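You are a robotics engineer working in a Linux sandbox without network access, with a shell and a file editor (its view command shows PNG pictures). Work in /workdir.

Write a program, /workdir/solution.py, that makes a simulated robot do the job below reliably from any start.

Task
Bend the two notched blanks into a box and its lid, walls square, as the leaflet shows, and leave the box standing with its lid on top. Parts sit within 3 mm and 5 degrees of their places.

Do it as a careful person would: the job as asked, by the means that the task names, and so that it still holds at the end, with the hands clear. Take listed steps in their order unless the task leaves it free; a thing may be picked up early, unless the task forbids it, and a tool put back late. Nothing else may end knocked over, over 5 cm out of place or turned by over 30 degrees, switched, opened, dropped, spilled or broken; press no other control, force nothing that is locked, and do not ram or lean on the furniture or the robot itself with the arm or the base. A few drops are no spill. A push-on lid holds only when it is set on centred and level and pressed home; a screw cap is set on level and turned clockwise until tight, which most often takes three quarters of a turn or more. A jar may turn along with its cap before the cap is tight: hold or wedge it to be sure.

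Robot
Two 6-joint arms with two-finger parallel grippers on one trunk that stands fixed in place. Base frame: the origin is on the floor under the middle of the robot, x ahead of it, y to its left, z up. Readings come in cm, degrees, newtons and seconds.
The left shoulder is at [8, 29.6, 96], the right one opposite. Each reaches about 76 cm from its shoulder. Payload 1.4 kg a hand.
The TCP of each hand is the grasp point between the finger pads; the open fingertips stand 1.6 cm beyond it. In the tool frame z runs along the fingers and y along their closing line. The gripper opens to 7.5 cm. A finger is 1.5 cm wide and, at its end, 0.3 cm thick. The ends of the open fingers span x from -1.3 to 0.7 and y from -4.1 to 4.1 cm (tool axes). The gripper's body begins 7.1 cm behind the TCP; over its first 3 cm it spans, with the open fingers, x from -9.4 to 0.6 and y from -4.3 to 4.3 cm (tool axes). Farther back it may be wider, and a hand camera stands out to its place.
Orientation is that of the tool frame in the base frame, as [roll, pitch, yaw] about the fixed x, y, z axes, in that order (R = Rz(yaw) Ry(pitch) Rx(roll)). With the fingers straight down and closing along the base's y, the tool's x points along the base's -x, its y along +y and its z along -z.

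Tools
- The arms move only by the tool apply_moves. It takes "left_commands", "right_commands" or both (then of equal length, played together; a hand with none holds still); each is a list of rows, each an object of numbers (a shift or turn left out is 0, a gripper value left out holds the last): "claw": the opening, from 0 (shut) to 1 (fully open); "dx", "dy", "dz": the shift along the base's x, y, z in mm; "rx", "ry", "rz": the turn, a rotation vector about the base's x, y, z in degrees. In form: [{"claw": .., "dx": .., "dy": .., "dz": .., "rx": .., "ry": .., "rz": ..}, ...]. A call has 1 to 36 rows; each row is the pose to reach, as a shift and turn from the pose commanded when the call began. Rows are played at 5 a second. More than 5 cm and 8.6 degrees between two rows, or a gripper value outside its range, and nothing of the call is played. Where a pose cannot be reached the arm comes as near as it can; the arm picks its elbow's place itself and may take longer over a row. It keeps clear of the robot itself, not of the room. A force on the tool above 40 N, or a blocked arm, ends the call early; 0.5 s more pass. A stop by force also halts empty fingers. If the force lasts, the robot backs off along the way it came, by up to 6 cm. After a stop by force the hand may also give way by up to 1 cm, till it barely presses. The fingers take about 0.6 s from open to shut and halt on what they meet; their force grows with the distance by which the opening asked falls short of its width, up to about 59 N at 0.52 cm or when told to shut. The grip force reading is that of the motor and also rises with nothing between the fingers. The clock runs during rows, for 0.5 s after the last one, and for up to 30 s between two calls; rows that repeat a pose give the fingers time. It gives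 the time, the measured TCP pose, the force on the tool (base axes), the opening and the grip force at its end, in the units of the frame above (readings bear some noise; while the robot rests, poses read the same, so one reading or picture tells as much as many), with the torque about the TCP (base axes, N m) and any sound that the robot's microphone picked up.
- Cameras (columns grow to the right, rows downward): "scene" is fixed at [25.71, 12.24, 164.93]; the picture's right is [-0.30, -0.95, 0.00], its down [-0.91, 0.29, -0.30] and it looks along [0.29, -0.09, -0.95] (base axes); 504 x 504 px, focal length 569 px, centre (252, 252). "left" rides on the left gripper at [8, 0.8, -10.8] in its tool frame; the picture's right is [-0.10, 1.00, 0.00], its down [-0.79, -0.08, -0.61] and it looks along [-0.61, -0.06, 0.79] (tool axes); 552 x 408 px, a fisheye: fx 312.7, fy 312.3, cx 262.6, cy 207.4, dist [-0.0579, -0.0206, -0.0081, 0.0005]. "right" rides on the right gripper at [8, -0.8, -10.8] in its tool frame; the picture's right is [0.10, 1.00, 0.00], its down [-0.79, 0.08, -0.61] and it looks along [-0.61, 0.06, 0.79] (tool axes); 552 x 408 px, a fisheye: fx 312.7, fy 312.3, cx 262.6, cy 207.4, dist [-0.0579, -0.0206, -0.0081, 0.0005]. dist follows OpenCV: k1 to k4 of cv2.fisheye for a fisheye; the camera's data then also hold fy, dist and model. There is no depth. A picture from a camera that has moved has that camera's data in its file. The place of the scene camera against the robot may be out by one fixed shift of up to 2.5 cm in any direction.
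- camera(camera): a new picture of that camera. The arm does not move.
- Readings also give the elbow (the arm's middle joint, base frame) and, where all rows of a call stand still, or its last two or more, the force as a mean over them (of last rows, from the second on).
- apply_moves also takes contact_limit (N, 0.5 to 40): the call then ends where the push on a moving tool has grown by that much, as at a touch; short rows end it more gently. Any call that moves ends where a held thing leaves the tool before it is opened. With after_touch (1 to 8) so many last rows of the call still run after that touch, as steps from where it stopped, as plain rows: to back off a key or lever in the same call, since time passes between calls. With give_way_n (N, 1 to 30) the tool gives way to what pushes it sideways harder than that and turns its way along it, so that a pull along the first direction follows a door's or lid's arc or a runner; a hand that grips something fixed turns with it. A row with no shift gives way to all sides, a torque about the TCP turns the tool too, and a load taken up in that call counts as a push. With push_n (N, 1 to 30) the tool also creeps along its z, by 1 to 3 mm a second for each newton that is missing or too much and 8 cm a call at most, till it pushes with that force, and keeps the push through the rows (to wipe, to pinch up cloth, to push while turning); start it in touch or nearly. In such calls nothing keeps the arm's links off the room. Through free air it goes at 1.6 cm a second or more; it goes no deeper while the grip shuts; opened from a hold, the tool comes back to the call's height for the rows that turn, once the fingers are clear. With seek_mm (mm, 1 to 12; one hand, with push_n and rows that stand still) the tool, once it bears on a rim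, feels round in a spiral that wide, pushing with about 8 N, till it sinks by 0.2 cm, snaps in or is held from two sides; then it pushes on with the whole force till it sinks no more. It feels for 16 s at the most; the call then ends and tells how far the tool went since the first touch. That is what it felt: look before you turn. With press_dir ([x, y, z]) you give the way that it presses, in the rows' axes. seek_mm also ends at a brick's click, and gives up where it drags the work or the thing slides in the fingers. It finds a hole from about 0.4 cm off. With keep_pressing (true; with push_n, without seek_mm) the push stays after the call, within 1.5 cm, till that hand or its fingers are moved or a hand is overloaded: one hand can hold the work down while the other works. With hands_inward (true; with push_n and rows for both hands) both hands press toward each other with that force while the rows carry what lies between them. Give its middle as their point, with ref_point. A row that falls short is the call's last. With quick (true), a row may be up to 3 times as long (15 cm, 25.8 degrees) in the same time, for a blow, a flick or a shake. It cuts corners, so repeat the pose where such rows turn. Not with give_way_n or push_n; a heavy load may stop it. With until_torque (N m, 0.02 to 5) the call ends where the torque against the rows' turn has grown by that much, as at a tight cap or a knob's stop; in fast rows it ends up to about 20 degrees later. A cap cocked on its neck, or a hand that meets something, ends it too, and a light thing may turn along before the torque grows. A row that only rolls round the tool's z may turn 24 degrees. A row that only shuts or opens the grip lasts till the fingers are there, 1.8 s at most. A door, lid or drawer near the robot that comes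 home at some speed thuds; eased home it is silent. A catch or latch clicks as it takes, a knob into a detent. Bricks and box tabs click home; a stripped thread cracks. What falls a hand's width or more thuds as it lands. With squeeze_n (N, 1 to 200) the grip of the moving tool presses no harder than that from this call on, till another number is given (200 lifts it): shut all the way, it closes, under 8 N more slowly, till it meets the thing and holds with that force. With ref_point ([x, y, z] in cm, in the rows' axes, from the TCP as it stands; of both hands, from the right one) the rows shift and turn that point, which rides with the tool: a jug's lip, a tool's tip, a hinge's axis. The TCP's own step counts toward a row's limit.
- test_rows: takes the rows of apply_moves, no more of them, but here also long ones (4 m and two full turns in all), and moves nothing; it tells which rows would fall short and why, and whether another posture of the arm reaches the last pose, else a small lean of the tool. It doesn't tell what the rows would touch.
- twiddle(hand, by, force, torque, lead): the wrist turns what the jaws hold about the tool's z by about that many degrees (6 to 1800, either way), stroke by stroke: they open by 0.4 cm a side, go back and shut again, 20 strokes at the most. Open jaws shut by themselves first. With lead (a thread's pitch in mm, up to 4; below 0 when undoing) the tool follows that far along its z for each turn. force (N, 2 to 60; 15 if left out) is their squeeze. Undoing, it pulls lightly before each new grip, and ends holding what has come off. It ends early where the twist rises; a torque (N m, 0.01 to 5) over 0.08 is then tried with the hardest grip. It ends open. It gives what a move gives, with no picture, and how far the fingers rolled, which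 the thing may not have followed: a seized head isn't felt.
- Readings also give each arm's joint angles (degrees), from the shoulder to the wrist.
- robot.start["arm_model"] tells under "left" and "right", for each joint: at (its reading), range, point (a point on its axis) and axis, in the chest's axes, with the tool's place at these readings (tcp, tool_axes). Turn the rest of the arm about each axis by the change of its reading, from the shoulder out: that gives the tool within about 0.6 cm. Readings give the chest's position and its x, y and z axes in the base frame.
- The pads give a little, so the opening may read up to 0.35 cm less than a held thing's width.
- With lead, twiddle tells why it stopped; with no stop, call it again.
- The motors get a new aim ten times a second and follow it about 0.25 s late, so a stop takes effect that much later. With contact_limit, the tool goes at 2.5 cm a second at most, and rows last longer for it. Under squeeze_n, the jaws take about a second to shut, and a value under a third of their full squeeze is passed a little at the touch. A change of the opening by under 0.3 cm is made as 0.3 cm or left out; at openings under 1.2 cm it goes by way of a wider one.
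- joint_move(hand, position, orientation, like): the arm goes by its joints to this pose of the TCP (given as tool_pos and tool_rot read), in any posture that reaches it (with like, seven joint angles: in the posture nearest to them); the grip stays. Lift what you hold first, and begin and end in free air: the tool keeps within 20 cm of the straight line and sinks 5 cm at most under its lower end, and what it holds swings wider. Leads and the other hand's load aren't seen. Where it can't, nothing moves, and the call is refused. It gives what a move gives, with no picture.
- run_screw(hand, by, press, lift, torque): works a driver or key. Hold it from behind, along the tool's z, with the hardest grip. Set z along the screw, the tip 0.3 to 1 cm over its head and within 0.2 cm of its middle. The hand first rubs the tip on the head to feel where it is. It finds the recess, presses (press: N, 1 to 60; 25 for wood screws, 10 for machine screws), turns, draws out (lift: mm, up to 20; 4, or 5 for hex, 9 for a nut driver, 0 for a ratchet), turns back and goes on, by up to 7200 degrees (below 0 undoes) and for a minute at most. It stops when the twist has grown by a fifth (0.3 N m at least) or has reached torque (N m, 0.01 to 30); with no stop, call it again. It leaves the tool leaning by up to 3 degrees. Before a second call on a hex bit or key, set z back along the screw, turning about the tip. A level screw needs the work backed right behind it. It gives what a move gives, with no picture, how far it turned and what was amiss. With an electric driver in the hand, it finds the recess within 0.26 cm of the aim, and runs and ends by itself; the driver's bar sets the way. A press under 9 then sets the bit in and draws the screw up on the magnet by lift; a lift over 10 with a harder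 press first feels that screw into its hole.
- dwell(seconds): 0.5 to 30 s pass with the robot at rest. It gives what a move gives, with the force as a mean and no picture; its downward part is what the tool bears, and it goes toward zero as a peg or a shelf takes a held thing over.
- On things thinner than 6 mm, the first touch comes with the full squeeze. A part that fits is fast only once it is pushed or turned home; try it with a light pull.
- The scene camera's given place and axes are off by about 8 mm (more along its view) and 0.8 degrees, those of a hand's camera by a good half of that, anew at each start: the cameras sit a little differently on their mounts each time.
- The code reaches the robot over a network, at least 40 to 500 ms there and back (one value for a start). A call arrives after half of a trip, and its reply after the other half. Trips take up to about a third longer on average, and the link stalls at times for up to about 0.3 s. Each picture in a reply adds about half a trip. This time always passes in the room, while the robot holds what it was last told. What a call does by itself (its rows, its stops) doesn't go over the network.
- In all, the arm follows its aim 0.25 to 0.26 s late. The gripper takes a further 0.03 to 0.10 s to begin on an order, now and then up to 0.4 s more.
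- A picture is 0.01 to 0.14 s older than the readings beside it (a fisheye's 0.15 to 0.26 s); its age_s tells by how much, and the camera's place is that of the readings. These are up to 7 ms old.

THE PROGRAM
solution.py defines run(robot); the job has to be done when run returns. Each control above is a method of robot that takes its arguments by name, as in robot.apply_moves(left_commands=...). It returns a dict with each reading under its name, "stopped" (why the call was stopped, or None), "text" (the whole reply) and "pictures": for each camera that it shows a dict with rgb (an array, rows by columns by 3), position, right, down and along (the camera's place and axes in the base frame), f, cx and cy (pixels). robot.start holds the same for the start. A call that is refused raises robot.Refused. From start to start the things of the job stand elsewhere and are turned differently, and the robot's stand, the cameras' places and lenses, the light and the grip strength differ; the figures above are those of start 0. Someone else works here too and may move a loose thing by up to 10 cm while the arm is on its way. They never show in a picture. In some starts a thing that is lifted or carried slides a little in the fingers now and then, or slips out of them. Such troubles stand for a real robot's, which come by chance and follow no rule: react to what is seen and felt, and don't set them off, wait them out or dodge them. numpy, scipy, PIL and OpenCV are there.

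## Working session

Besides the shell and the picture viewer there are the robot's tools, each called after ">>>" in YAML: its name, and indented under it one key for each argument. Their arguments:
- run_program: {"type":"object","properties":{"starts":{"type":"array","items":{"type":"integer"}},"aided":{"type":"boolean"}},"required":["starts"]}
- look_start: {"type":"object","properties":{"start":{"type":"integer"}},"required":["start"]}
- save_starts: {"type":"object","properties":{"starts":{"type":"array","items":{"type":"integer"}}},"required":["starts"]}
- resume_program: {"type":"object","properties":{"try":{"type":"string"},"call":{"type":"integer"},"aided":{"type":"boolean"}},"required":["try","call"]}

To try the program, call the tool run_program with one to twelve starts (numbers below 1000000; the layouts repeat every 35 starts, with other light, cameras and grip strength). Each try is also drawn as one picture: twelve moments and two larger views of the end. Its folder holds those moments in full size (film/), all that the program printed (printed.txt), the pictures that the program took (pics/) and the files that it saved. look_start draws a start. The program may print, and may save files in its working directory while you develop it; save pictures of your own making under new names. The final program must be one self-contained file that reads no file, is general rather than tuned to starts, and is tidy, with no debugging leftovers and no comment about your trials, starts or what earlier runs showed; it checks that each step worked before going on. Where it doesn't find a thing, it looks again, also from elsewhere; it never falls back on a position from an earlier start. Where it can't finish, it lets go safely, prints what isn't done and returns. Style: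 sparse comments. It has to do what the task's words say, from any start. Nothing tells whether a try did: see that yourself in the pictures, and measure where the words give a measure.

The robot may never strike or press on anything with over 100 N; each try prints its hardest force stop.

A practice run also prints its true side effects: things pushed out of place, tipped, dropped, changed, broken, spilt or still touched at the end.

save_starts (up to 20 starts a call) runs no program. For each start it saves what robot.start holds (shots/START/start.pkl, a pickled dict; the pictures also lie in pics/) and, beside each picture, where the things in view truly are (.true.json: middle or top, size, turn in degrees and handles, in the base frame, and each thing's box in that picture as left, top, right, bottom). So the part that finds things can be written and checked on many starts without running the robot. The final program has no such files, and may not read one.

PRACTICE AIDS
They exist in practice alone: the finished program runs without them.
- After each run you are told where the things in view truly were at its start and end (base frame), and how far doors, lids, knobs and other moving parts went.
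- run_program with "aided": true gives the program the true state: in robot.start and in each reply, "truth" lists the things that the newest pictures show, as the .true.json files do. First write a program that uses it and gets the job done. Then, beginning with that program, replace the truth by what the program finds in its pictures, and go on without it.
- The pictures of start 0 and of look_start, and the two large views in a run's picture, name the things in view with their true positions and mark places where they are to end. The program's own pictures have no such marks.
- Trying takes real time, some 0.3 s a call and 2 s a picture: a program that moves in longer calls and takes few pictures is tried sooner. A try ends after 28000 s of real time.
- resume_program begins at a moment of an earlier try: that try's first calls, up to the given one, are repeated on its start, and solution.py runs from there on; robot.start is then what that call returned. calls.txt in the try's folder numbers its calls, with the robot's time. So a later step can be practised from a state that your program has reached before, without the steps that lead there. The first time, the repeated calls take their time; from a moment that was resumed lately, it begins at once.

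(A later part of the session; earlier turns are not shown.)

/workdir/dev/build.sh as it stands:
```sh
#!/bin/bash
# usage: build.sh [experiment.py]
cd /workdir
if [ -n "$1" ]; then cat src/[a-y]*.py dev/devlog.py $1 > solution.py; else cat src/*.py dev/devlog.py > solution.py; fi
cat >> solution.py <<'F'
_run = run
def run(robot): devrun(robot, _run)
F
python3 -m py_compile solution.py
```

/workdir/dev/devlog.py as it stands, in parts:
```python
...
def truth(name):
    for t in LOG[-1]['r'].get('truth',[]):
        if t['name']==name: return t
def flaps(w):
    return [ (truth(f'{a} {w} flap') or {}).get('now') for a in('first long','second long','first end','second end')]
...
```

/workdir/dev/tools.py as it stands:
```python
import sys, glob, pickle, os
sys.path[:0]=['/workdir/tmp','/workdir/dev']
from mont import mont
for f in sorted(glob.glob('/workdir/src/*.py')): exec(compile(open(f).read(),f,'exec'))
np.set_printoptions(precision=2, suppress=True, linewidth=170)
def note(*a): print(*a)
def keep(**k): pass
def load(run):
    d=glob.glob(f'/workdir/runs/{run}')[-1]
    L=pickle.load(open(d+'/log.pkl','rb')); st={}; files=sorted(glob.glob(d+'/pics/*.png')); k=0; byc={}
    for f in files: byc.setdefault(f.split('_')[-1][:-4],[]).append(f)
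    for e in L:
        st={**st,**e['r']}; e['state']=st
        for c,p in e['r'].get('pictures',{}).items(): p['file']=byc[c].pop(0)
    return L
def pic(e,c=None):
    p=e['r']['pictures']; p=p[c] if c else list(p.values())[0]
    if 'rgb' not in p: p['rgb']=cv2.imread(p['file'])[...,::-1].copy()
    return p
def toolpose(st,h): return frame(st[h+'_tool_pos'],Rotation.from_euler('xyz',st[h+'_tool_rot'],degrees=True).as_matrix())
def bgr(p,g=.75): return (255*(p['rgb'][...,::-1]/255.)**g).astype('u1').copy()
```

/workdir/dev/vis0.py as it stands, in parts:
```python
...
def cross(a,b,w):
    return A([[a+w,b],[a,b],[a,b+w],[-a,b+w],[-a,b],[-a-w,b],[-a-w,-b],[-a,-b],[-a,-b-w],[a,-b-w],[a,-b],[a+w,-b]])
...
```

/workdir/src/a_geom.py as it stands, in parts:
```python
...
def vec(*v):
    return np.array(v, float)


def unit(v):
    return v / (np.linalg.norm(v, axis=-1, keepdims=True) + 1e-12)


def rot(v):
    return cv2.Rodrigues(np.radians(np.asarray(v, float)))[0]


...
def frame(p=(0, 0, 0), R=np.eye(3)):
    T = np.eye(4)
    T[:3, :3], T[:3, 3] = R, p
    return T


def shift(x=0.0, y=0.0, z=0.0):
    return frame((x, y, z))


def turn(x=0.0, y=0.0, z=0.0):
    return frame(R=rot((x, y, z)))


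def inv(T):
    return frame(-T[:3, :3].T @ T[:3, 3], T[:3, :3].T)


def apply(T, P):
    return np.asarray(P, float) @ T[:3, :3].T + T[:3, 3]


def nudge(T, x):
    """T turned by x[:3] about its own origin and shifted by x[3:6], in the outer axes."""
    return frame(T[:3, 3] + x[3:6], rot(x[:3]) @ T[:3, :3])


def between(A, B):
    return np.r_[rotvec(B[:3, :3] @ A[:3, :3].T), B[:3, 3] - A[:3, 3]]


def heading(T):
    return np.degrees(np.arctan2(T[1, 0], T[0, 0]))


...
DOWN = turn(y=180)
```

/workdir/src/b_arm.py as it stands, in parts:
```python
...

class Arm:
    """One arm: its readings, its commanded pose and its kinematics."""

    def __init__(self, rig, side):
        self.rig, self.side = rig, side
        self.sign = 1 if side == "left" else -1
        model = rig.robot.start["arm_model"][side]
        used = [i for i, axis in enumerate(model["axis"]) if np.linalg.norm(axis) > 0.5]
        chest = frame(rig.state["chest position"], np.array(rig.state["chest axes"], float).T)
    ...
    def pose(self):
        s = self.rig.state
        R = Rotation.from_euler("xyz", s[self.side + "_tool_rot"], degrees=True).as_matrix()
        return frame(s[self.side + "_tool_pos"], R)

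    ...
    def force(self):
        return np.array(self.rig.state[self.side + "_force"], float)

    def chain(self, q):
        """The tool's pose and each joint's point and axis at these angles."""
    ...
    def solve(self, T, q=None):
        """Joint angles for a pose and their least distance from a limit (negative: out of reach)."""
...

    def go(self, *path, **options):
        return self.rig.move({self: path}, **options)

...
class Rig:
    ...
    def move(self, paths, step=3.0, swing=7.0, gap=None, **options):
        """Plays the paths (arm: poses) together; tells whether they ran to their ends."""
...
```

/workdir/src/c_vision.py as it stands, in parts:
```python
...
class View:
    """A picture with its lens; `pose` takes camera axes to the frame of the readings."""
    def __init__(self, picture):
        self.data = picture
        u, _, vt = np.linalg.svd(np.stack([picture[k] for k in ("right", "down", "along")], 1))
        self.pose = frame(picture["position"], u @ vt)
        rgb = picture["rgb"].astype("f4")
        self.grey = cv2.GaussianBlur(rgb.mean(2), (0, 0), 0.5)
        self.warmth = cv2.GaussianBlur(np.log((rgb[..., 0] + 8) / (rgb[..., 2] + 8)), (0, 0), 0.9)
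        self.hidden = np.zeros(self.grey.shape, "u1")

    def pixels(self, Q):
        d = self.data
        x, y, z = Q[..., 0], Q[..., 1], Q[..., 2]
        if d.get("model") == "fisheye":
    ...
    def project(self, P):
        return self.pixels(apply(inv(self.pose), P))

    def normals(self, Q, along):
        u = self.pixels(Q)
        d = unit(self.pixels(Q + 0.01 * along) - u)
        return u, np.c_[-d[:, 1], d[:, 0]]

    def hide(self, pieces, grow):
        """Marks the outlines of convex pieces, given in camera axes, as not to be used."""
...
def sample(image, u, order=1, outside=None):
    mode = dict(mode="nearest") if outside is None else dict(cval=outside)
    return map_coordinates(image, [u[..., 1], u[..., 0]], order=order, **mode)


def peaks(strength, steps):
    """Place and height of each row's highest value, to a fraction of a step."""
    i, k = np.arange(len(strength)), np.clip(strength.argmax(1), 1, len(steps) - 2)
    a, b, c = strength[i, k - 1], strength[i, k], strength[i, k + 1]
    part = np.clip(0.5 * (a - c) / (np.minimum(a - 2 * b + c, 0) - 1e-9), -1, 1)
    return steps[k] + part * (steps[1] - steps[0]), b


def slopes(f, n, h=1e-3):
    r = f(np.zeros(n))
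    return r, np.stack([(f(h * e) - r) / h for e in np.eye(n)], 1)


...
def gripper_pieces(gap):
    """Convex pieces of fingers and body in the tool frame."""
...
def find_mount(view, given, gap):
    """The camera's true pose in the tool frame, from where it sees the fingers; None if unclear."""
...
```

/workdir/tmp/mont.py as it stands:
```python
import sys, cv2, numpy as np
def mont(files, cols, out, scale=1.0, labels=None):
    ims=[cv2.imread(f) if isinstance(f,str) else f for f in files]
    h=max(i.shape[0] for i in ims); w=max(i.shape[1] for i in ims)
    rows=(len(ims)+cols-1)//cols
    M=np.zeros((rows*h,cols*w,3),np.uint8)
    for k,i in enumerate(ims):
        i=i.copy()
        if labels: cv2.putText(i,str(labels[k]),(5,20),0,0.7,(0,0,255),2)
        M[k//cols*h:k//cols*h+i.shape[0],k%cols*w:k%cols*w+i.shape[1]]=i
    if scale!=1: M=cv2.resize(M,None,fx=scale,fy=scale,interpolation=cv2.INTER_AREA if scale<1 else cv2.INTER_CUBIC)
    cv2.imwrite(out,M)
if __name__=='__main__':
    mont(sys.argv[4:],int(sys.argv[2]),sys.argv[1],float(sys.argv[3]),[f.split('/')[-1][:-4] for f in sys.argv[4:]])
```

```bash
cd /workdir; d=$(ls -d runs/* | tail -1); cat $d/notes.txt; python3 tmp/mont.py tmp/m.png 4 0.8 $(ls $d/pics/*.png | tail -n +4 | sed -n '1,5p;10p;13,14p')
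```

```text
[0] (array([ 45.6 ,  60.38,  53.62,  41.43, 100.09,  78.33]), 39.6698971010113) (array([  4.84,  58.2 ,  56.66,  64.09,  63.22, -25.07]), 23.911972566101596)
[5] hold tip [ 0.22  0.15 -0.07] F [-0.49 -4.31 14.3 ] Fo [-0.77  0.11  1.8 ] [-0.0, 0.0, 0.0, -0.0] [48.9, 15.8, 80.4] -32.00 180 [47.8, 14.6, 78.2]
[6] a0 tip [-0.01  5.82 -0.14] F [0.36 0.93 2.5 ] Fo [-0.92 -4.   14.5 ] [-0.0, 0.0, 0.0, -0.0] [49.0, 15.8, 80.4] -32.00 180 [47.8, 14.6, 78.2]
[7] a10 tip [ 0.03  5.75 -0.59] F [ 0.16  5.41 10.  ] Fo [-0.42 -5.93 16.8 ] [-0.0, 0.0, 0.0, -0.0] [49.0, 15.8, 80.5] -32.00 176 [47.9, 14.6, 78.2]
[8] a20 tip [ 0.07  5.39 -1.91] F [0.42 1.21 3.  ] Fo [0.33 1.74 9.5 ] [-0.0, 0.1, 0.0, -0.0] [49.1, 16.0, 80.9] -32.00 151 [47.9, 14.6, 78.2]
[9] a30 tip [ 0.07  5.05 -2.42] F [1.47 2.93 1.1 ] Fo [-0.54  2.37  7.7 ] [-0.0, 0.1, 0.0, -0.0] [49.2, 16.1, 81.0] -32.00 141 [47.8, 14.6, 78.2]
[10] a40 tip [ 0.08  4.89 -2.63] F [0.53 5.76 5.9 ] Fo [-0.34  2.62  6.7 ] [0.0, 0.1, 0.0, -0.0] [49.2, 16.1, 81.0] -32.00 139 [47.8, 14.6, 78.2]
[11] a50 tip [ 0.11  4.79 -2.7 ] F [ 0.63  9.   10.2 ] Fo [0.55 2.7  6.4 ] [0.0, 0.1, 0.0, -0.0] [49.2, 16.1, 80.9] -32.00 139 [47.8, 14.6, 78.2]
[13] a60 tip [ 0.13  4.74 -2.77] F [-0.65  9.15 13.4 ] Fo [1.24 4.43 7.2 ] [0.1, 0.1, 0.0, -0.0] [49.3, 16.1, 80.9] -32.00 139 [47.8, 14.6, 78.2]
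[14] a70 tip [ 0.16  4.68 -2.84] F [-0.93 10.74 15.  ] Fo [0.16 3.52 7.8 ] [0.1, 0.2, 0.0, -0.0] [49.3, 16.1, 80.9] -33.00 138 [47.8, 14.6, 78.2]
[15] a80 tip [ 0.21  4.62 -2.89] F [-1.41 11.5  13.  ] Fo [0.53 3.87 8.1 ] [0.2, 0.2, 0.0, -0.0] [49.3, 16.2, 80.9] -33.00 137 [47.8, 14.6, 78.2]
[16] a90 tip [ 0.24  4.55 -2.93] F [-3.8  12.13 12.5 ] Fo [0.86 2.78 7.8 ] [0.2, 0.3, 0.0, -0.0] [49.4, 16.2, 80.9] -33.00 136 [47.8, 14.6, 78.2]
[17] a100 tip [ 0.3   4.4  -3.01] F [-1.67 14.76 11.9 ] Fo [1.96 4.41 9.9 ] [0.3, 0.3, 0.0, -0.0] [49.4, 16.2, 80.9] -33.00 135 [47.8, 14.6, 78.2]
[20] off tip [-1.59  8.24  4.83] F [ 2.54 -0.3  -0.5 ] Fo [-0.22  1.87  6.9 ] [0.3, 0.4, 0.0, -0.0] [49.2, 15.8, 80.4] -34.00 180 [47.8, 14.5, 78.2]
[21] free tip [ 1.69 -3.76  7.74] F [ 0.57  3.42 -1.1 ] Fo [ 0.3  -0.29 -0.7 ] [0.3, 0.4, 0.0, -0.0] [47.9, 14.5, 80.4] -33.00 180 [47.8, 14.5, 78.2]
[23] (array([ 10.59,  50.5 ,  70.32,  54.22,  66.22, -18.98]), 33.77511472290056) (array([44.23, 46.59, 80.88, 24.89, 98.88, 77.39]), 40.61062951779411)
[28] hold tip [ 0.04  1.09 -0.45] F [-3.49  4.07 20.1 ] Fo [-0.08 -0.05  1.2 ] [0.3, 0.4, 0.0, -0.0] [47.9, 14.5, 80.4] -33.00 180 [47.8, 14.5, 78.2]
[29] a0 tip [-0.04 -5.57  0.12] F [ 0.39 -0.82  4.9 ] Fo [-2.87  4.22 20.1 ] [0.3, 0.4, 0.0, -0.0] [47.9, 14.5, 80.4] -33.00 180 [47.8, 14.5, 78.2]
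[30] a10 tip [ 0.03 -5.11 -0.07] F [-2.34 -8.89 14.5 ] Fo [-3.24  3.87 19.7 ] [0.4, 0.4, 0.0, -0.0] [47.9, 14.5, 80.4] -33.00 180 [47.8, 14.5, 78.2]
[31] a20 tip [ 0.13 -4.17 -0.2 ] F [ -0.74 -10.13  19.9 ] Fo [-3.22  4.59 20.6 ] [0.4, 0.4, 0.0, -0.0] [48.0, 14.5, 80.4] -33.00 180 [47.8, 14.5, 78.2]
[32] a30 tip [ 0.23 -3.37 -0.28] F [ -1.35 -10.86  22.5 ] Fo [-2.32  4.09 19.9 ] [0.5, 0.4, 0.0, -0.0] [48.0, 14.5, 80.4] -33.00 180 [47.8, 14.5, 78.2]
[33] a40 tip [ 0.27 -2.71 -0.31] F [ -0.74 -12.02  23.7 ] Fo [-0.28  5.72 21.  ] [0.5, 0.4, 0.0, -0.0] [48.0, 14.5, 80.4] -33.00 180 [47.8, 14.5, 78.2]
[34] a50 tip [ 0.33 -1.89 -0.33] F [ -0.7  -11.52  23.5 ] Fo [-1.75  6.57 21.2 ] [0.5, 0.4, 0.0, -0.0] [48.0, 14.5, 80.4] -33.00 180 [47.8, 14.5, 78.2]
[36] a60 tip [ 0.41 -0.9  -0.32] F [ -0.33 -11.17  22.2 ] Fo [-1.7   6.49 23.2 ] [0.5, 0.4, 0.0, -0.0] [48.0, 14.5, 80.4] -33.00 180 [47.8, 14.5, 78.2]
[37] a70 tip [ 0.45 -0.17 -0.31] F [ -0.74 -10.13  22.1 ] Fo [-1.24  5.95 22.5 ] [0.5, 0.4, 0.0, -0.0] [48.0, 14.5, 80.4] -33.00 180 [47.8, 14.5, 78.2]
[38] a80 tip [ 0.5   0.16 -0.3 ] F [ -0.21 -10.98  21.  ] Fo [-2.14  5.5  22.2 ] [0.5, 0.4, 0.0, -0.0] [48.0, 14.5, 80.4] -33.00 180 [47.8, 14.5, 78.2]
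[39] a90 tip [ 0.49  0.59 -0.26] F [ 0.19 -9.55 20.1 ] Fo [-2.39  7.23 22.  ] [0.5, 0.4, 0.0, -0.0] [48.0, 14.5, 80.4] -33.00 180 [47.8, 14.5, 78.2]
[40] a100 tip [ 0.52  1.24 -0.24] F [ 0.04 -9.88 19.4 ] Fo [-1.96  5.97 21.9 ] [0.5, 0.4, 0.0, -0.0] [48.0, 14.5, 80.4] -33.00 180 [47.8, 14.5, 78.2]
[43] off tip [ 1.72 -8.05  4.8 ] F [0.82 2.28 0.  ] Fo [-3.64  4.69 19.8 ] [0.5, 0.4, 0.0, -0.0] [48.0, 14.3, 80.4] -32.00 180 [47.8, 14.5, 78.2]
[44] free tip [-1.52  3.74  7.85] F [-1.61 -1.95 -1.1 ] Fo [0.45 2.87 0.  ] [0.5, 0.4, 0.0, -0.0] [48.0, 14.3, 80.4] -32.00 180 [47.8, 14.5, 78.2]
```

View /workdir/tmp/m.png

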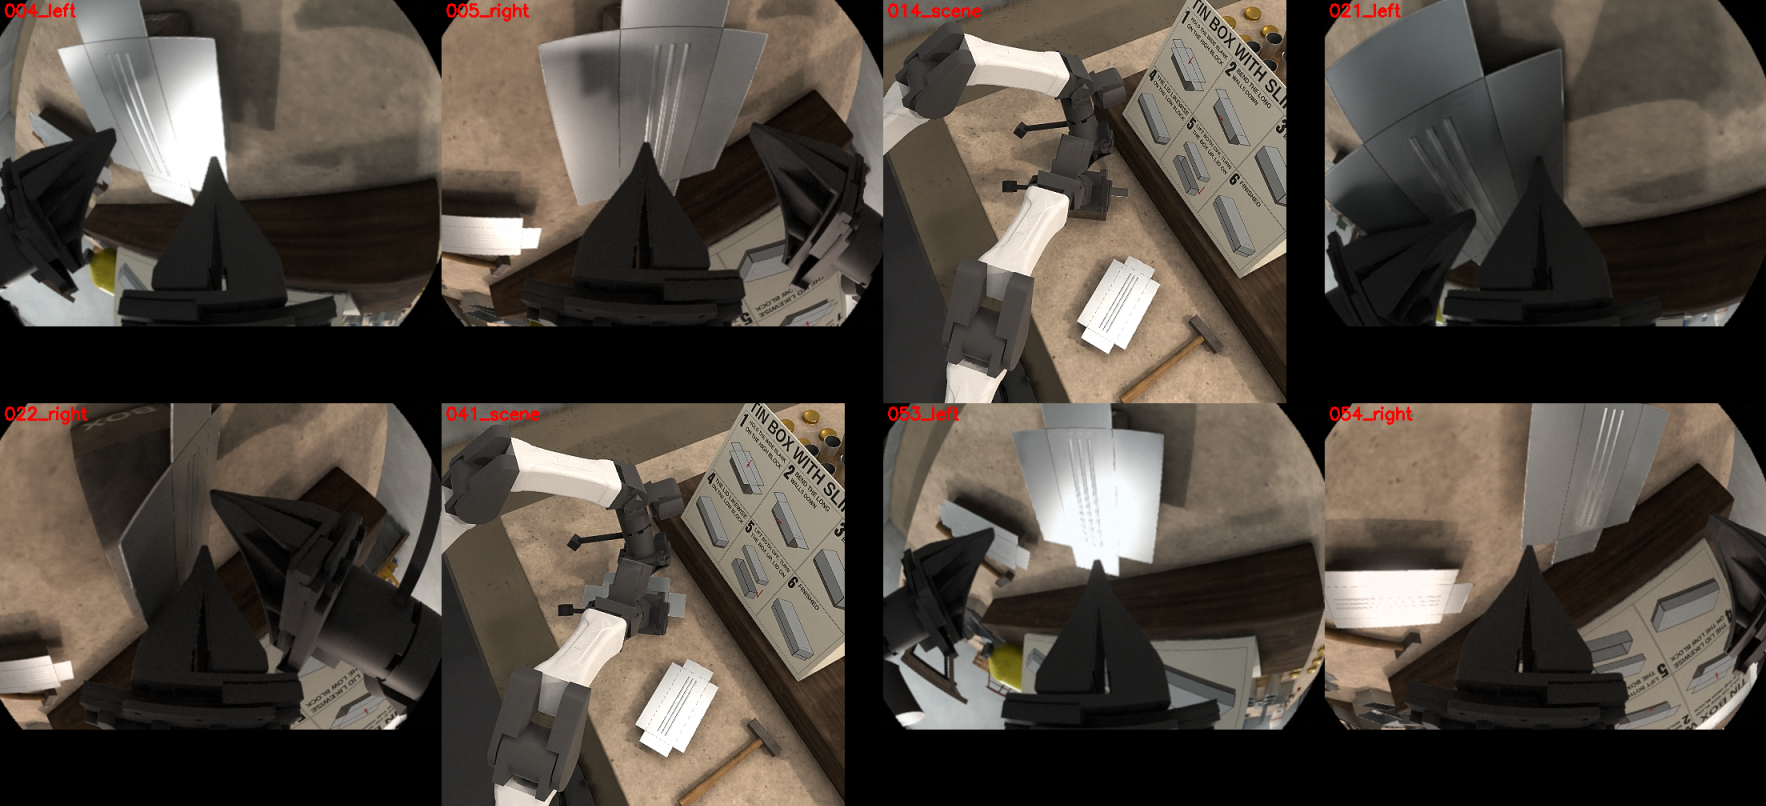

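```bash
cd /workdir; cat > tmp/stiff.py <<'E'
exec(open('dev/tools.py').read())
import matplotlib
E
cat > tmp/stiff.py <<'E'
exec(open('dev/tools.py').read())
D=[]
for run in sys.argv[1:]:
    L=load(run)
    class Fake: start=L[0]['r']
    g=Rig(Fake)
    for e in L[1:]:
        if e['name']!='apply_moves': continue
        g.state.update(e['r'])
        for a in(g.left,g.right):
            rows=e['kw'].get(a.side+'_commands')
            if rows:
                r=rows[-1]; a.aim=nudge(a.aim,vec(r['rx'],r['ry'],r['rz'],r['dx']/10,r['dy']/10,r['dz']/10))
                if e['r']['stopped']: a.aim=a.pose
            qm,_=a.solve(a.pose); qa,_=a.solve(a.aim,qm)
            T,P,A=a.chain(qm); J=np.c_[A,np.cross(A,(T[:3,3]-P)/100)]
            tau=J@np.r_[g.state[a.side+'_moment'],a.force]
            D.append(np.r_[qm-qa,tau,qm-a.joints,a.sign,bool(rows)])
D=np.array(D); print('fk mismatch',np.abs(D[:,12:18]).max(0))
for j in range(6):
    x,y=np.radians(D[:,j]),D[:,6+j]; k=(x@y)/(x@x); A=np.c_[x,np.ones_like(x)]; c=np.linalg.lstsq(A,y,rcond=None)[0]
    print(j,'k %.1f'%k,c,'rms %.3f'%np.std(y-A@c),'tau range',y.min().round(2),y.max().round(2))
    o=np.argsort(x); print('    ',[(round(float(np.degrees(x[i])),2),round(float(y[i]),2)) for i in o[np.linspace(0,len(o)-1,11).astype(int)]])
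E
python3 tmp/stiff.py '008*' '009*'
```

```text
fk mismatch [0.09 0.22 0.31 0.2  0.12 0.15]
0 k 291.9 [324.76   0.3 ] rms 0.481 tau range -6.6 2.12
     [(-1.17, -6.6), (-0.44, -2.73), (-0.29, -1.21), (-0.14, -0.43), (-0.11, -0.1), (-0.1, 0.61), (-0.07, 0.26), (-0.04, 0.33), (-0.02, -0.27), (0.04, 0.51), (0.32, 2.12)]
1 k 363.0 [300.05  -1.8 ] rms 1.774 tau range -15.54 0.9
     [(-2.67, -15.54), (-1.55, -10.78), (-1.14, -7.56), (-0.91, -6.0), (-0.72, -4.58), (-0.28, 0.85), (0.0, -5.61), (0.17, 0.03), (0.21, -0.12), (0.23, -5.08), (0.53, -0.2)]
2 k 175.9 [100.47  -1.51] rms 2.021 tau range -7.83 1.51
     [(-1.42, -3.8), (-1.09, -0.43), (-0.86, -2.14), (-0.55, -3.92), (-0.43, -2.71), (-0.32, -3.35), (-0.26, 0.29), (-0.23, -0.1), (-0.2, 0.55), (-0.07, -0.42), (3.0, 0.7)]
3 k 12.7 [12.84  0.05] rms 0.393 tau range -1.7 1.26
     [(-7.53, -1.7), (-3.23, -0.46), (-1.35, -0.36), (-0.26, -0.09), (0.08, 1.26), (0.25, 0.49), (0.27, -0.03), (0.41, -0.02), (0.72, 1.23), (2.14, 0.38), (3.87, 1.22)]
4 k 14.2 [14.21  0.01] rms 0.131 tau range -0.47 1.95
     [(-2.25, -0.45), (-1.68, -0.41), (-0.67, -0.05), (-0.5, -0.17), (-0.21, -0.11), (0.01, 0.07), (0.08, 0.11), (0.22, -0.04), (0.23, 0.0), (0.27, -0.21), (7.19, 1.95)]
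5 k 10.3 [10.21  0.01] rms 0.060 tau range -0.56 0.35
     [(-3.28, -0.56), (-0.36, 0.02), (-0.06, 0.02), (0.1, 0.15), (0.26, 0.03), (0.29, 0.04), (0.3, -0.02), (0.32, -0.02), (0.47, 0.09), (0.61, 0.02), (1.94, 0.35)]
```

```bash
cd /workdir; cat >> tmp/stiff.py <<'E'
ims=[]
for j in range(6):
    im=np.full((300,400,3),255,'u1'); x,y=D[:,j],D[:,6+j]; sx=190/np.abs(x).max(); sy=140/np.abs(y).max()
    cv2.line(im,(0,150),(400,150),(200,200,200)); cv2.line(im,(200,0),(200,300),(200,200,200))
    for a,b,s,m in zip(x,y,D[:,18],D[:,19]): cv2.circle(im,(int(200+a*sx),int(150-b*sy)),3,(0,0,255) if s>0 else (255,0,0),-1 if m else 1)
    cv2.putText(im,'j%d x%.2f y%.2f'%(j,np.abs(x).max(),np.abs(y).max()),(5,20),0,.6,(0,0,0)); ims.append(im)
mont(ims,3,'tmp/m.png')
E
python3 tmp/stiff.py '009*' | grep -v '^   '
```

```text
fk mismatch [0.09 0.22 0.31 0.2  0.12 0.15]
0 k 306.0 [326.67   0.2 ] rms 0.413 tau range -6.6 0.59
1 k 391.8 [323.2   -1.58] rms 1.359 tau range -11.6 0.9
2 k 225.1 [154.95  -1.08] rms 1.590 tau range -5.28 1.51
3 k 12.2 [11.69 -0.08] rms 0.396 tau range -1.7 1.26
4 k 14.5 [14.69  0.04] rms 0.118 tau range -0.47 1.95
5 k 10.5 [10.36  0.02] rms 0.067 tau range -0.56 0.35
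```

View /workdir/tmp/m.png

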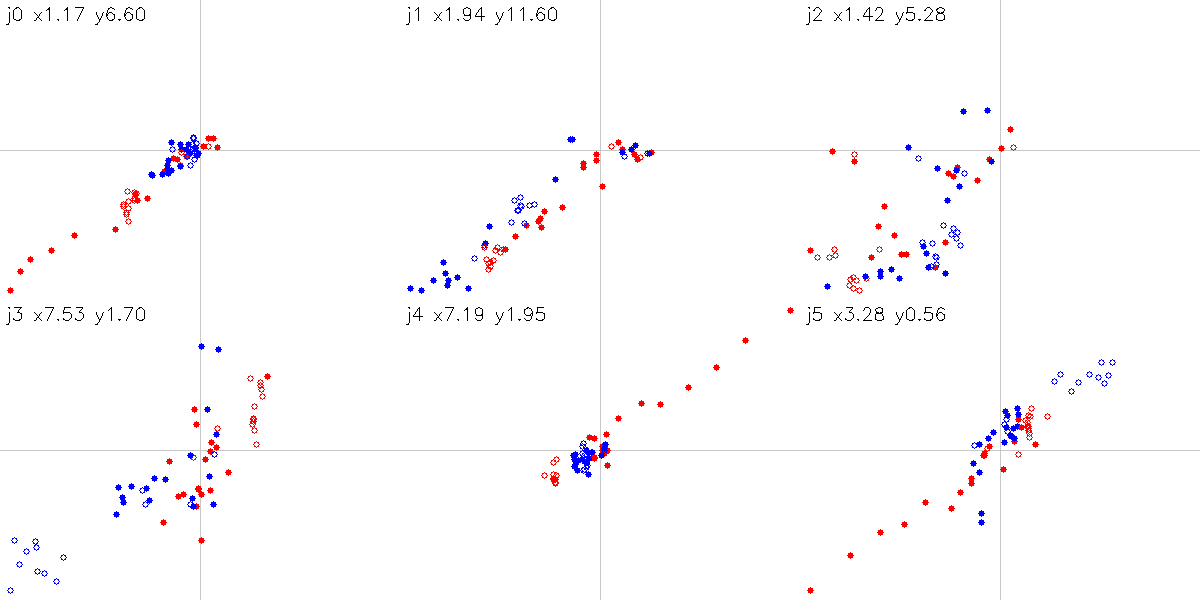

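```bash
cd /workdir; python3 - <<'E'
s=open('src/b_arm.py').read()
s=s.replace('''    def go(self, *path''','''    def loaded(self, T, force, point=(0, 0, 1.5)):
        """The aim that keeps the soft joints at T while the tool's point pushes with this force."""
        q, _ = self.solve(T)
        now, points, axes = self.chain(q)
        torque = np.cross(axes, apply(now, point) - points) @ force / 100
        return self.chain(q + np.degrees(torque / STIFFNESS))[0] @ inv(now) @ T

    def go(self, *path''')
s=s.replace('class Arm:','STIFFNESS = vec(320, 320, 300, 13, 14, 10.4)  # N m / rad\n\n\nclass Arm:')
open('src/b_arm.py','w').write(s)
E
cat > dev/e5.py <<'E'
def run(robot):
    g=Rig(robot); L,R=g.left,g.right
    B=shift(47.8,14.6,80.47)@turn(z=-32); E={L:rot([-2.1,-.7,1.7]),R:np.eye(3)}; d={L:vec(-.15,-.15,-.05),R:vec(0,0,0)}
    def rd(h,T):
        T=T@shift(0,0,-1.6); return frame(T[:3,3]-d[h],E[h].T@T[:3,:3])
    def tip(h): return apply(inv(B)@frame(h.pose[:3,3]+d[h],E[h]@h.pose[:3,:3]),[0,0,1.6])
    def mf(h): return np.array(g.state.get(h.side+'_mean force',h.force))
    def O(s,lean): return turn(x=-s*lean)@turn(y=-11)@DOWN
    # on the table
    T=rd(L,shift(42,32,76)@O(1,20)); L.go(shift(z=10)@T,shift(z=1)@T,gap=0); L.go(T,step=.3)
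    for F in[(0,0,-5),(0,0,-10),(0,0,-20),(0,0,-30),(8,0,-25),(-8,0,-25),(0,8,-25),(0,-8,-25),(0,0,-15),(0,0,-5),(0,0,0)]:
        a=L.loaded(T,vec(*F)); L.go(a,a,a,a,a,step=.5); note(F,'dev',between(T,L.pose),'F',mf(L),g.state['left_moment'])
    L.go(shift(z=10)@T)
    P={L:B@shift(0,5.9,0)@O(1,12),R:B@shift(0,-5.9,0)@O(-1,12)}
    g.move({h:[rd(h,shift(0,h.sign*3,9)@P[h])] for h in P},gap=0)
    g.move({h:[rd(h,shift(z=1)@P[h])] for h in P}); robot.camera(camera='left'); robot.camera(camera='right')
    for F in(3,6,9,12,15,18,21,24,27,30,33):
        ok=g.move({h:[h.loaded(rd(h,P[h]),vec(0,0,-F))]*4 for h in P},step=.5); b=truth('wide box blank')
        note(F,tip(L),mf(L)@B[:3,:3],tip(R),mf(R)@B[:3,:3],flaps('box'),b['centre'],b['tilt'])
        if not ok or tip(L)[2]<-2 or tip(R)[2]<-2: break
    robot.camera(camera='left'); robot.camera(camera='right')
    g.move({h:[rd(h,shift(z=1)@P[h])] for h in P},step=.5); note(flaps('box'))
E
dev/build.sh dev/e5.py
```

```text
(no output)
```

>>> run_program:
  starts: [14]
  aided: true

```text
start 14: the program ran to its end; ended at 60 s after 29 calls; force stops 0; side effects: none; picture: runs/010_start14/film.png
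truly, at the start (base frame, cm): wide box blank middle [47.8, 14.6, 80.4], turned -32.0 degrees; narrow lid blank middle [45.9, -8.8, 79.0], turned 33.0 degrees; second end box flap middle [40.4, 19.3, 80.4], turned to 0.0 degrees (shut 0.0, open 90.0); first long box flap middle [45.5, 10.8, 80.4], turned to 0.0 degrees (shut 0.0, open 90.0); square steel offcut middle [41.6, -49.7, 76.2], turned 174.0 degrees; square steel offcut middle [41.3, -52.2, 76.1], turned 104.0 degrees; box forming block middle [47.8, 14.6, 78.2], turned -32.0 degrees; second long box flap middle [50.2, 18.4, 80.4], turned to 0.0 degrees (shut 0.0, open 90.0); square steel offcut middle [41.5, -55.4, 76.3], turned 118.0 degrees; square steel offcut middle [44.7, -51.1, 76.2], turned 148.0 degrees; square steel offcut middle [47.9, -49.0, 76.3], turned 160.0 degrees; square steel offcut middle [40.5, -59.7, 76.1], turned 143.0 degrees; square steel offcut middle [46.5, -53.5, 76.0], turned 111.0 degrees; square steel offcut middle [44.8, -59.1, 76.3], turned 154.0 degrees; square steel offcut middle [49.7, -50.8, 76.2], turned 137.0 degrees; first end box flap middle [55.3, 9.9, 80.4], turned to 0.0 degrees (shut 0.0, open 90.0)
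truly, at the end (base frame, cm): wide box blank middle [47.8, 14.6, 80.4], turned -32.0 degrees; narrow lid blank middle [45.9, -8.8, 79.0], turned 33.0 degrees; first long box flap middle [45.5, 10.9, 79.8], turned to 19.8 degrees (shut 0.0, open 90.0); second long box flap middle [50.2, 18.4, 80.1], turned to 12.1 degrees (shut 0.0, open 90.0); box forming block middle [47.8, 14.6, 78.2], turned -32.0 degrees; second end box flap middle [40.4, 19.3, 80.4], turned to 0.0 degrees (shut 0.0, open 90.0); first end box flap middle [55.3, 9.9, 80.4], turned to 0.0 degrees (shut 0.0, open 90.0); second long lid flap middle [43.7, -5.5, 79.0], turned to 0.0 degrees (shut 0.0, open 90.0); first end lid flap middle [52.9, -4.3, 79.0], turned to 0.0 degrees (shut 0.0, open 90.0); lid forming block middle [45.9, -8.8, 77.5], turned 33.0 degrees; first long lid flap middle [48.1, -12.2, 79.0], turned to 0.0 degrees (shut 0.0, open 90.0); second end lid flap middle [38.9, -13.4, 79.0], turned to 0.0 degrees (shut 0.0, open 90.0); tin box leaflet middle [73.8, 5.2, 99.0], turned -88.0 degrees; timber baulk middle [73.4, -2.8, 80.5], turned 92.0 degrees; small tapping hammer middle [48.6, -22.7, 76.9], turned -170.0 degrees
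truly, parts that move: second end box flap turns from 0 (shut) to 90 (open) degrees: 0 at the start, 0 to 0 on the way, 0 at the end; first long box flap turns from 0 (shut) to 90 (open) degrees: 0 at the start, 0 to 19.8 on the way, 19.8 at the end; second long box flap turns from 0 (shut) to 90 (open) degrees: 0 at the start, 0 to 12.1 on the way, 12.1 at the end; first end box flap turns from 0 (shut) to 90 (open) degrees: 0 at the start, 0 to 0 on the way, 0 at the end; second long lid flap turns from 0 (shut) to 90 (open) degrees: 0 at the start, 0 to 0 on the way, 0 at the end; first end lid flap turns from 0 (shut) to 90 (open) degrees: 0 at the start, 0 to 0 on the way, 0 at the end; first long lid flap turns from 0 (shut) to 90 (open) degrees: 0 at the start, 0 to 0 on the way, 0 at the end; second end lid flap turns from 0 (shut) to 90 (open) degrees: 0 at the start, 0 to 0 on the way, 0 at the end
```

```bash
cd /workdir; d=$(ls -d runs/* | tail -1); cat $d/notes.txt
```

```text
[3] (0, 0, -5) dev [ 0.65  0.55 -0.01 -0.16  0.19 -0.2 ] F [-1.97 -0.58  2.12] [0.03, -0.02, 0.0]
[4] (0, 0, -10) dev [ 0.86  0.36 -0.08 -0.2   0.2  -0.27] F [1.   1.   8.62] [-0.02, 0.05, 0.03]
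[5] (0, 0, -20) dev [ 0.85  0.66 -0.08 -0.28  0.26 -0.42] F [ 0.59  0.7  18.07] [-0.07, 0.05, 0.0]
[6] (0, 0, -30) dev [ 0.75  0.85 -0.1  -0.45  0.21 -0.57] F [ 0.16  0.87 26.66] [-0.11, 0.02, -0.05]
[7] (8, 0, -25) dev [ 0.87  0.06 -0.08 -0.05  0.3  -0.4 ] F [-6.14  0.5  20.19] [-0.1, 0.18, 0.0]
[8] (-8, 0, -25) dev [ 0.51  2.05  0.06 -0.89  0.23 -0.53] F [ 6.88  0.28 21.11] [-0.09, -0.12, 0.02]
[9] (0, 8, -25) dev [ 1.43  1.07  0.01 -0.28  0.55 -0.48] F [-1.8  -5.12 24.18] [-0.18, 0.04, -0.01]
[10] (0, -8, -25) dev [-0.04  0.63 -0.13 -0.34 -0.11 -0.39] F [ 0.43  8.49 21.85] [-0.05, 0.01, -0.03]
[11] (0, 0, -15) dev [ 0.56  0.55 -0.03 -0.21  0.22 -0.34] F [-1.23 -0.17 10.43] [-0.05, 0.02, 0.0]
[12] (0, 0, -5) dev [ 0.26  0.44  0.02 -0.17  0.15 -0.24] F [-2.07 -0.52  2.13] [-0.02, -0.01, 0.04]
[13] (0, 0, 0) dev [ 0.17  0.24  0.   -0.11  0.06 -0.16] F [ 1.78  0.64 -0.85] [0.0, 0.03, 0.02]
[19] 3 [-0.1   5.9   0.02] [-2.51 -1.04  2.54] [-0.07 -6.27  0.11] [-0.49 -3.49  5.7 ] [0.0, 0.0, 0.0, 0.0] [47.9, 14.6, 80.5] 179
[20] 6 [-0.1   5.89 -0.11] [2.9  1.26 7.22] [-0.01 -6.3   0.08] [ 0.17  0.87 10.37] [0.1, 0.1, 0.0, 0.0] [47.9, 14.6, 80.4] 180
[21] 9 [-0.12  5.94 -0.16] [-0.15  0.35  7.83] [-0.1  -6.33 -0.03] [-0.11 -3.73 11.38] [0.4, 0.1, 0.0, 0.0] [47.9, 14.6, 80.4] 180
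[22] 12 [-0.13  5.97 -0.27] [-1.14 -0.23 11.26] [-0.04 -6.4  -0.32] [-0.56 -1.81 11.46] [4.7, 0.2, 0.0, 0.0] [47.9, 14.6, 80.4] 180
[23] 15 [-0.14  5.9  -0.39] [ 0.2   0.85 12.7 ] [-0.13 -6.49 -0.49] [ 0.06 -1.54 13.24] [6.2, 2.2, 0.0, 0.0] [47.9, 14.6, 80.4] 180
[24] 18 [-0.15  5.92 -0.55] [-0.39  0.09 14.01] [-0.14 -6.46 -0.9 ] [ 0.21 -0.16 13.43] [13.3, 4.2, 0.0, 0.0] [47.9, 14.6, 80.4] 180
[25] 21 [-0.18  5.97 -0.76] [ 0.48 -0.1  13.93] [-0.02 -6.51 -1.07] [ 0.78  2.2  14.14] [15.5, 7.4, 0.0, 0.0] [47.9, 14.6, 80.4] 180
[26] 24 [-0.33  6.48 -1.89] [-0.81 -0.23  2.48] [-0.5  -9.7  -2.76] [ 0.45 -0.17  2.04] [19.8, 12.1, 0.0, 0.0] [47.8, 14.6, 80.4] 180
[29] [19.8, 12.1, 0.0, 0.0]
```

```bash
cd /workdir; cat > src/d_tray.py <<'E'


# ---------------------------------------------------------------- the blanks

UP = vec(0, 0, 1)
SHEET = 0.07
FAR, LEFT, NEAR, RIGHT = range(4)
OUTWARD = np.array([(1, 0, 0), (0, 1, 0), (-1, 0, 0), (0, -1, 0)], float)
HINGE = np.cross(UP, OUTWARD)


class Tray:
    """A blank: its floor is the x-y plane of `pose`, and its four flaps fold toward -z."""

    def __init__(self, name, length, width, wall, block_height):
        self.name, self.wall, self.block_height = name, wall, block_height
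        self.reach = vec(length, width, length, width) / 2
        self.span = vec(width, length, width, length) / 2
        self.angles = np.zeros(4)
        self.pose = self.block = None
        rows = []
        for i, span in enumerate(self.span):
            for u in np.arange(0.25 - span, span - 0.2, 0.25):
                rows += [(i, u, wall, 0), (i, u, 0, 2)]
            rows += [(i, s * span, r, s) for r in np.arange(0.3, wall - 0.15, 0.2) for s in (-1, 1)]
        rows = np.array(sorted(rows, key=lambda row: (row[0], row[3])))
        self.flap, self.u, self.r = rows[:, 0].astype(int), rows[:, 1], rows[:, 2]
        self.kind = rows[:, 3].astype(int)
        self.edge = 4 * self.flap + self.kind + 1

    def axes(self, angles):
        """Each flap's direction from its hinge, and its outer normal."""
        c, s = np.cos(np.radians(angles))[:, None], np.sin(np.radians(angles))[:, None]
        return c * OUTWARD - s * UP, s * OUTWARD + c * UP

    def points(self, angles):
        i = self.flap
        return self.reach[i, None] * OUTWARD[i] + self.u[:, None] * HINGE[i] + self.r[:, None] * self.axes(angles)[0][i]

    def plates(self, angles):
        """Middle and half sides of the floor and the flaps."""
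        way = self.axes(angles)[0] * self.wall / 2
        return [(0 * UP, self.reach[0] * OUTWARD[0], self.reach[1] * OUTWARD[1])] + [
            (self.reach[i] * OUTWARD[i] + way[i], way[i], self.span[i] * HINGE[i]) for i in range(4)]

    def corners(self):
        return apply(self.pose, [c + s * a + t * b for c, a, b in self.plates(self.angles) for s in (-1, 1) for t in (-1, 1)])

    def block_plates(self):
        x, y, z = (self.reach[0] - 0.1) * OUTWARD[0], (self.reach[1] - 0.1) * OUTWARD[1], UP * (self.block_height / 2 - 0.05)
        middle = -UP * (self.block_height / 2 + 0.05)
        return [(middle + s * n, a, b) for n, a, b in ((x, y, z), (y, x, z), (z, x, y)) for s in (-1, 1)]


def placed(T, plates):
    return [(apply(T, c), T[:3, :3] @ a, T[:3, :3] @ b) for c, a, b in plates]


def blocked(Q, plates, slack):
    """Which of these points, in camera axes, lie behind one of the plates."""
    hit, distance = np.zeros(len(Q), bool), np.linalg.norm(Q, axis=1)
    for c, a, b in plates:
        n = unit(np.cross(a, b))
        t = (c @ n) / (Q @ n + 1e-9)
        X = t[:, None] * Q - c
        hit |= ((t > 0) & ((1 - t) * distance > 0.35) & (np.abs(X @ unit(a)) < np.linalg.norm(a) + slack)
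                & (np.abs(X @ unit(b)) < np.linalg.norm(b) + slack))
    return hit


def visible_edges(view, tray, T, angles, others):
    """The tray's edge samples that the view shows: index, thickness offset, pixel, outward normal."""
    X = inv(view.pose) @ T
    i, kind = tray.flap, tray.kind
    way, face = (v[i] for v in tray.axes(angles))
    fold, side = (kind == 2)[:, None], (np.abs(kind) == 1)[:, None]
    Q = apply(X, tray.points(angles))
    sight = unit(-Q) @ X[:3, :3]
    along = np.where(side, way, HINGE[i])
    outward = np.where(fold, unit(face + UP), np.where(side, kind[:, None] * HINGE[i], way))
    across = np.cross(along, sight)
    across *= np.sign((across * outward).sum(1))[:, None]
    extra = SHEET / 2 * np.where(fold, face + UP, face * np.sign((face * across).sum(1))[:, None])
    Q = Q + extra @ X[:3, :3].T
    u, n = view.normals(Q, along @ X[:3, :3].T)
    n *= np.sign(((view.pixels(Q + 0.01 * across @ X[:3, :3].T) - u) * n).sum(1))[:, None]
    seen = (sample(view.hidden, u, 0, 1) == 0) & (np.abs((along * sight).sum(1)) < 0.93)
    seen &= (kind != 2) | ((angles[i] > 25) & (np.maximum(sight[:, 2], (sight * face).sum(1)) > 0.05))
    seen &= ~blocked(Q, placed(X, tray.plates(angles)), -0.02) & ~blocked(Q, placed(inv(view.pose), others), 0.1)
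    return np.flatnonzero(seen), extra[seen], u[seen], n[seen]


def edge_strength(view, u, n, steps):
    """How strongly brightness and colour change at each step along the normals."""
    line = u[:, None] + n[:, None] * np.r_[steps[0] - 0.5, steps, steps[-1] + 0.5][:, None]
    grey, warmth = sample(view.grey, line), sample(view.warmth, line)
    light = np.abs(grey[:, 2:] - grey[:, :-2]) / (grey.mean(1, keepdims=True) + 25)
    return light + np.maximum(warmth[:, 2:] - warmth[:, :-2], 0)


def fit_tray(view, tray, T, angles, spread, others=(), reaches=(8, 6, 4, 3, 2, 2, 1.5)):
    """Lays the tray's edges on the picture's. Returns the change of pose and angles, the picture's
    information about it, and the share and number of the visible samples that found an edge."""
    x, prior = np.zeros(10), np.linalg.inv(spread)
    for reach in reaches:
        index, extra, u, n = visible_edges(view, tray, nudge(T, x), angles + x[6:], others)
        if len(index) < 25:
            return x, np.zeros((10, 10)), 0.0, 0
        steps = np.arange(-reach - 0.5, reach + 0.51, 0.5)
        strength = edge_strength(view, u, n, steps)
        close = (tray.edge[index, None] == tray.edge[index]) & (np.abs(index[:, None] - index) <= 2)
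        strength = close @ strength / close.sum(1, keepdims=True)
        off, height = peaks(np.sqrt(strength) * np.exp(-0.25 * (steps / (reach + 1)) ** 2), steps)
        clear = (height > 0.17) & (np.abs(off) < reach + 0.2)
        trust = clear * np.minimum(height / 0.3, 1) ** 2
        # Samples on one edge share their errors, so a long edge counts for less than its length.
        trust = trust / (0.15 + 0.08 * np.bincount(tray.edge[index], trust, 16)[tray.edge[index]])

        def miss(d):
            X = inv(view.pose) @ nudge(T, x + d)
            return ((view.pixels(apply(X, tray.points(angles + (x + d)[6:])[index] + extra)) - u) * n).sum(1) - off

        r0, J = slopes(miss, 10)
        d = np.zeros(10)
        for scale in (0.6, 0.35, 0.25, 0.25):
            w = trust / (1 + ((r0 + J @ d) / max(scale * reach, 0.5)) ** 2)
            information = J.T @ (J * w[:, None])
            d = -np.linalg.solve(information + prior, J.T @ (w * r0) + prior @ x)
        x = x + d
    found = clear & (np.abs(r0 + J @ d) < 0.9)
    return x, information, found.mean(), int(found.sum())


def search_flat(view, tray, height):
    """Likely poses of a flat blank at this height anywhere on the near part of the bench."""
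    cell = 0.3
    X, Y = np.meshgrid(np.arange(12, 78, cell), np.arange(-52, 52, cell), indexing="ij")
    u = view.project(np.stack([X, Y, X * 0 + height], -1))
    usable = cv2.erode((sample(view.hidden, u, 0, 1) == 0).astype("u1"), np.ones((5, 5), "u1"))
    light, warmth = (np.gradient(cv2.GaussianBlur(sample(m, u), (0, 0), 1.0)) for m in (np.log(view.grey + 20), view.warmth))
    free = tray.kind != 2
    P = tray.points(np.zeros(4))[free]
    normal = np.where((tray.kind == 0)[:, None], OUTWARD[tray.flap], tray.kind[:, None] * HINGE[tray.flap])[free]
    best = []
    for yaw in range(-90, 90, 4):
        R, score = rot((0, 0, yaw)), 0
        for out in OUTWARD:
            a, b, _ = R @ out
            edge = (np.minimum(np.abs(a * light[0] + b * light[1]) / 0.06, 1)
                    + np.clip((a * warmth[0] + b * warmth[1]) / 0.025, -1, 1)) / 2
            kernel = np.zeros((81, 81), "f4")
            np.add.at(kernel, tuple(np.round(P[normal @ out > 0.5] @ R.T / cell).astype(int).T[:2] + 40), 1 / len(P))
            score = score + cv2.filter2D(np.where(usable, edge, 0.2).astype("f4"), -1, kernel, borderType=cv2.BORDER_CONSTANT)
        k = np.unravel_index(score.argmax(), score.shape)
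        best.append((float(score[k]), shift(X[k], Y[k], height) @ turn(z=yaw)))
    poses = []
    for score, T in sorted(best, key=lambda b: -b[0]):
        if score > 0.3 and all(np.linalg.norm(between(T, other)[3:]) > 2 for other in poses):
            poses.append(T)
    return poses[:3]
E
python3 - <<'E'
s=open('/workdir/src/c_vision.py').read()
s=s.replace('''        self.hidden = np.zeros(self.grey.shape, "u1")
''','''        self.hidden = np.zeros(self.grey.shape, "u1")
        if picture.get("model") == "fisheye":
            v, u = np.indices(self.grey.shape)
            self.hidden[np.hypot(u - picture["cx"], v - picture["cy"]) > 0.88 * picture["f"]] = 1
''')
open('/workdir/src/c_vision.py','w').write(s)
E
cat >> dev/tools.py <<'E'
def draw(im,view,tray,T,angles,others=(),col=(0,0,255),k=1):
    for u in visible_edges(view,tray,T,angles,others)[2]: cv2.circle(im,tuple(np.round((u+.5)*k-.5).astype(int)),0 if k<2 else 1,col,-1)
BOX=lambda:Tray('box',14,5.4,3.6,4.4); LID=lambda:Tray('lid',14.4,5.8,2.2,3.0)
E
cat > tmp/a3.py <<'E'
exec(open('dev/tools.py').read())
import time
ims=[]
for s in (0,1,3,5,8,9,13,14,15,18,36,41):
    d=pickle.load(open(f'shots/{s}/start.pkl','rb')); out=[]
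    for c in('scene','left','right'):
        p=d['pictures'][c]; v=View(p); im=bgr(p,1)
        if c!='scene':
            tp=toolpose(d,c); m=find_mount(v,inv(tp)@v.pose,7.5)
            if m is None: out.append(c+' nomount'); continue
            v.pose=tp@m; v.hide([apply(inv(m),P) for P in gripper_pieces(7.5)],3)
        for tr,z in((BOX(),80.45),(LID(),79.05)):
            t0=time.time(); best=(0,0)
            for T in search_flat(v,tr,z):
                x,I,q,n=fit_tray(v,tr,T,tr.angles,np.diag(vec(3,3,4,1,1,1,.1,.1,.1,.1)**2))
                if q*n>best[0]*best[1]: best=(q,n,nudge(T,x))
            if best[0]: draw(im,v,tr,best[2],tr.angles); out.append('%s %s %.2f %d %s %.0f'%(c[0],tr.name,best[0],best[1],best[2][:3,3].round(1),heading(best[2])))
        if c=='left': ims.append(im)
    print(s,' | '.join(out))
print(time.time()-t0)
mont(ims[:6],3,'tmp/m.png')
E
python3 tmp/a3.py
```

```text
0 s box 1.00 278 [46.  15.7 80.8] 18 | s lid 1.00 228 [45.1 -2.8 79.7] 2 | l box 1.00 232 [48.2 14.4 80.7] 17 | l lid 1.00 185 [47.1 -4.  79.1] 1 | r box 0.95 118 [47.3 16.4 81.7] 21 | r lid 0.97 222 [47.1 -2.2 80.3] 4
1 s box 1.00 278 [46.  10.9 80.4] 1 | s lid 1.00 228 [ 51.8 -10.5  79.2] 30 | l box 1.00 203 [47.  10.7 80.5] 0 | l lid 1.00 184 [ 52.5 -10.3  79.3] 29 | r box 0.87 184 [39.8  4.4 80.8] -2 | r lid 0.98 220 [ 48.5 -13.1  78. ] 31
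3 s box 1.00 278 [44.6 20.4 80.9] -18 | s lid 1.00 228 [44.8 -0.3 79.9] -38 | l box 1.00 202 [47.9 21.9 81.2] -14 | l lid 1.00 179 [49.2  1.3 79.8] -35 | right nomount
5 s box 1.00 278 [48.2 10.8 79. ] -5 | s lid 1.00 228 [52.6 -4.9 77.8] 10 | l box 1.00 218 [47.5 10.6 80.4] -4 | l lid 1.00 228 [52.2 -5.  78.6] 11 | r box 1.00 161 [47.4  9.1 81. ] -5 | r lid 0.97 222 [51.7 -6.7 79.7] 10
8 s box 1.00 278 [47.8 12.2 80.3] -14 | s lid 1.00 228 [48.6 -7.7 78.8] -14 | l box 1.00 233 [49.1 11.7 81.6] -15 | l lid 1.00 141 [49.8 -8.1 79.9] -15 | r box 1.00 199 [44.8 11.6 79.7] -11 | r lid 0.97 213 [46.8 -7.6 78. ] -12
9 s box 1.00 278 [46.8 23.7 80.7] 26 | s lid 1.00 228 [50.7  0.4 79.5] 12 | l box 1.00 225 [47.4 21.8 80.1] 26 | l lid 1.00 137 [51.  -1.1 79. ] 12 | r box 0.52 110 [54.6 -2.4 80.7] 3 | r lid 0.96 180 [55.  -2.  80.3] 10
13 s box 0.92 256 [43.8 16.6 81.8] 3 | s lid 0.83 189 [44.7  3.2 80.6] -37 | l box 0.92 221 [44.  17.8 80.3] 5 | l lid 0.82 128 [45.2  4.4 79.1] -35 | right nomount
14 s box 0.99 276 [47.9 14.5 80.6] -32 | s lid 1.00 228 [45.9 -8.9 79.2] 33 | l box 0.95 263 [47.5 15.3 80.3] -33 | l lid 1.00 179 [45.1 -7.8 77.9] 32 | right nomount
15 s box 0.96 268 [43.6 19.8 80.7] -35 | s lid 0.47 108 [64.6 -7.7 78.2] -55 | left nomount | r box 0.43 120 [48.6  0.3 79.1] 84 | r lid 0.89 145 [41.1 -3.2 79.5] -7
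18 s box 1.00 278 [41.9 12.4 78.9] -21 | s lid 1.00 228 [47.8 -2.9 78.2] -19 | l box 1.00 230 [41.5 14.6 80.6] -21 | l lid 0.93 149 [47.5 -0.4 79.6] -19 | r box 0.64 119 [46.5 -0.8 80.5] -19 | r lid 1.00 162 [46.4 -0.5 80.4] -16
36 s box 1.00 278 [45.1 11.7 79.5] 1 | s lid 1.00 228 [50.8 -9.7 78.6] 29 | l box 1.00 213 [46.9 10.9 80.7] 0 | l lid 0.46 93 [ 54.1 -10.1  78.8] 14 | r box 0.95 224 [42.4  7.6 78.7] 2 | r lid 0.94 167 [ 48.6 -13.   78. ] 31
41 s box 1.00 278 [41.4  7.5 80.1] -15 | s lid 0.94 215 [47.  -5.2 78.8] -12 | l box 0.99 230 [43.   7.6 81.2] -11 | l lid 1.00 87 [49.8 -4.8 79.9] -9 | r box 1.00 190 [42.6  7.9 81.3] -15 | r lid 1.00 228 [48.2 -5.  80.2] -12
0.8637309074401855
```

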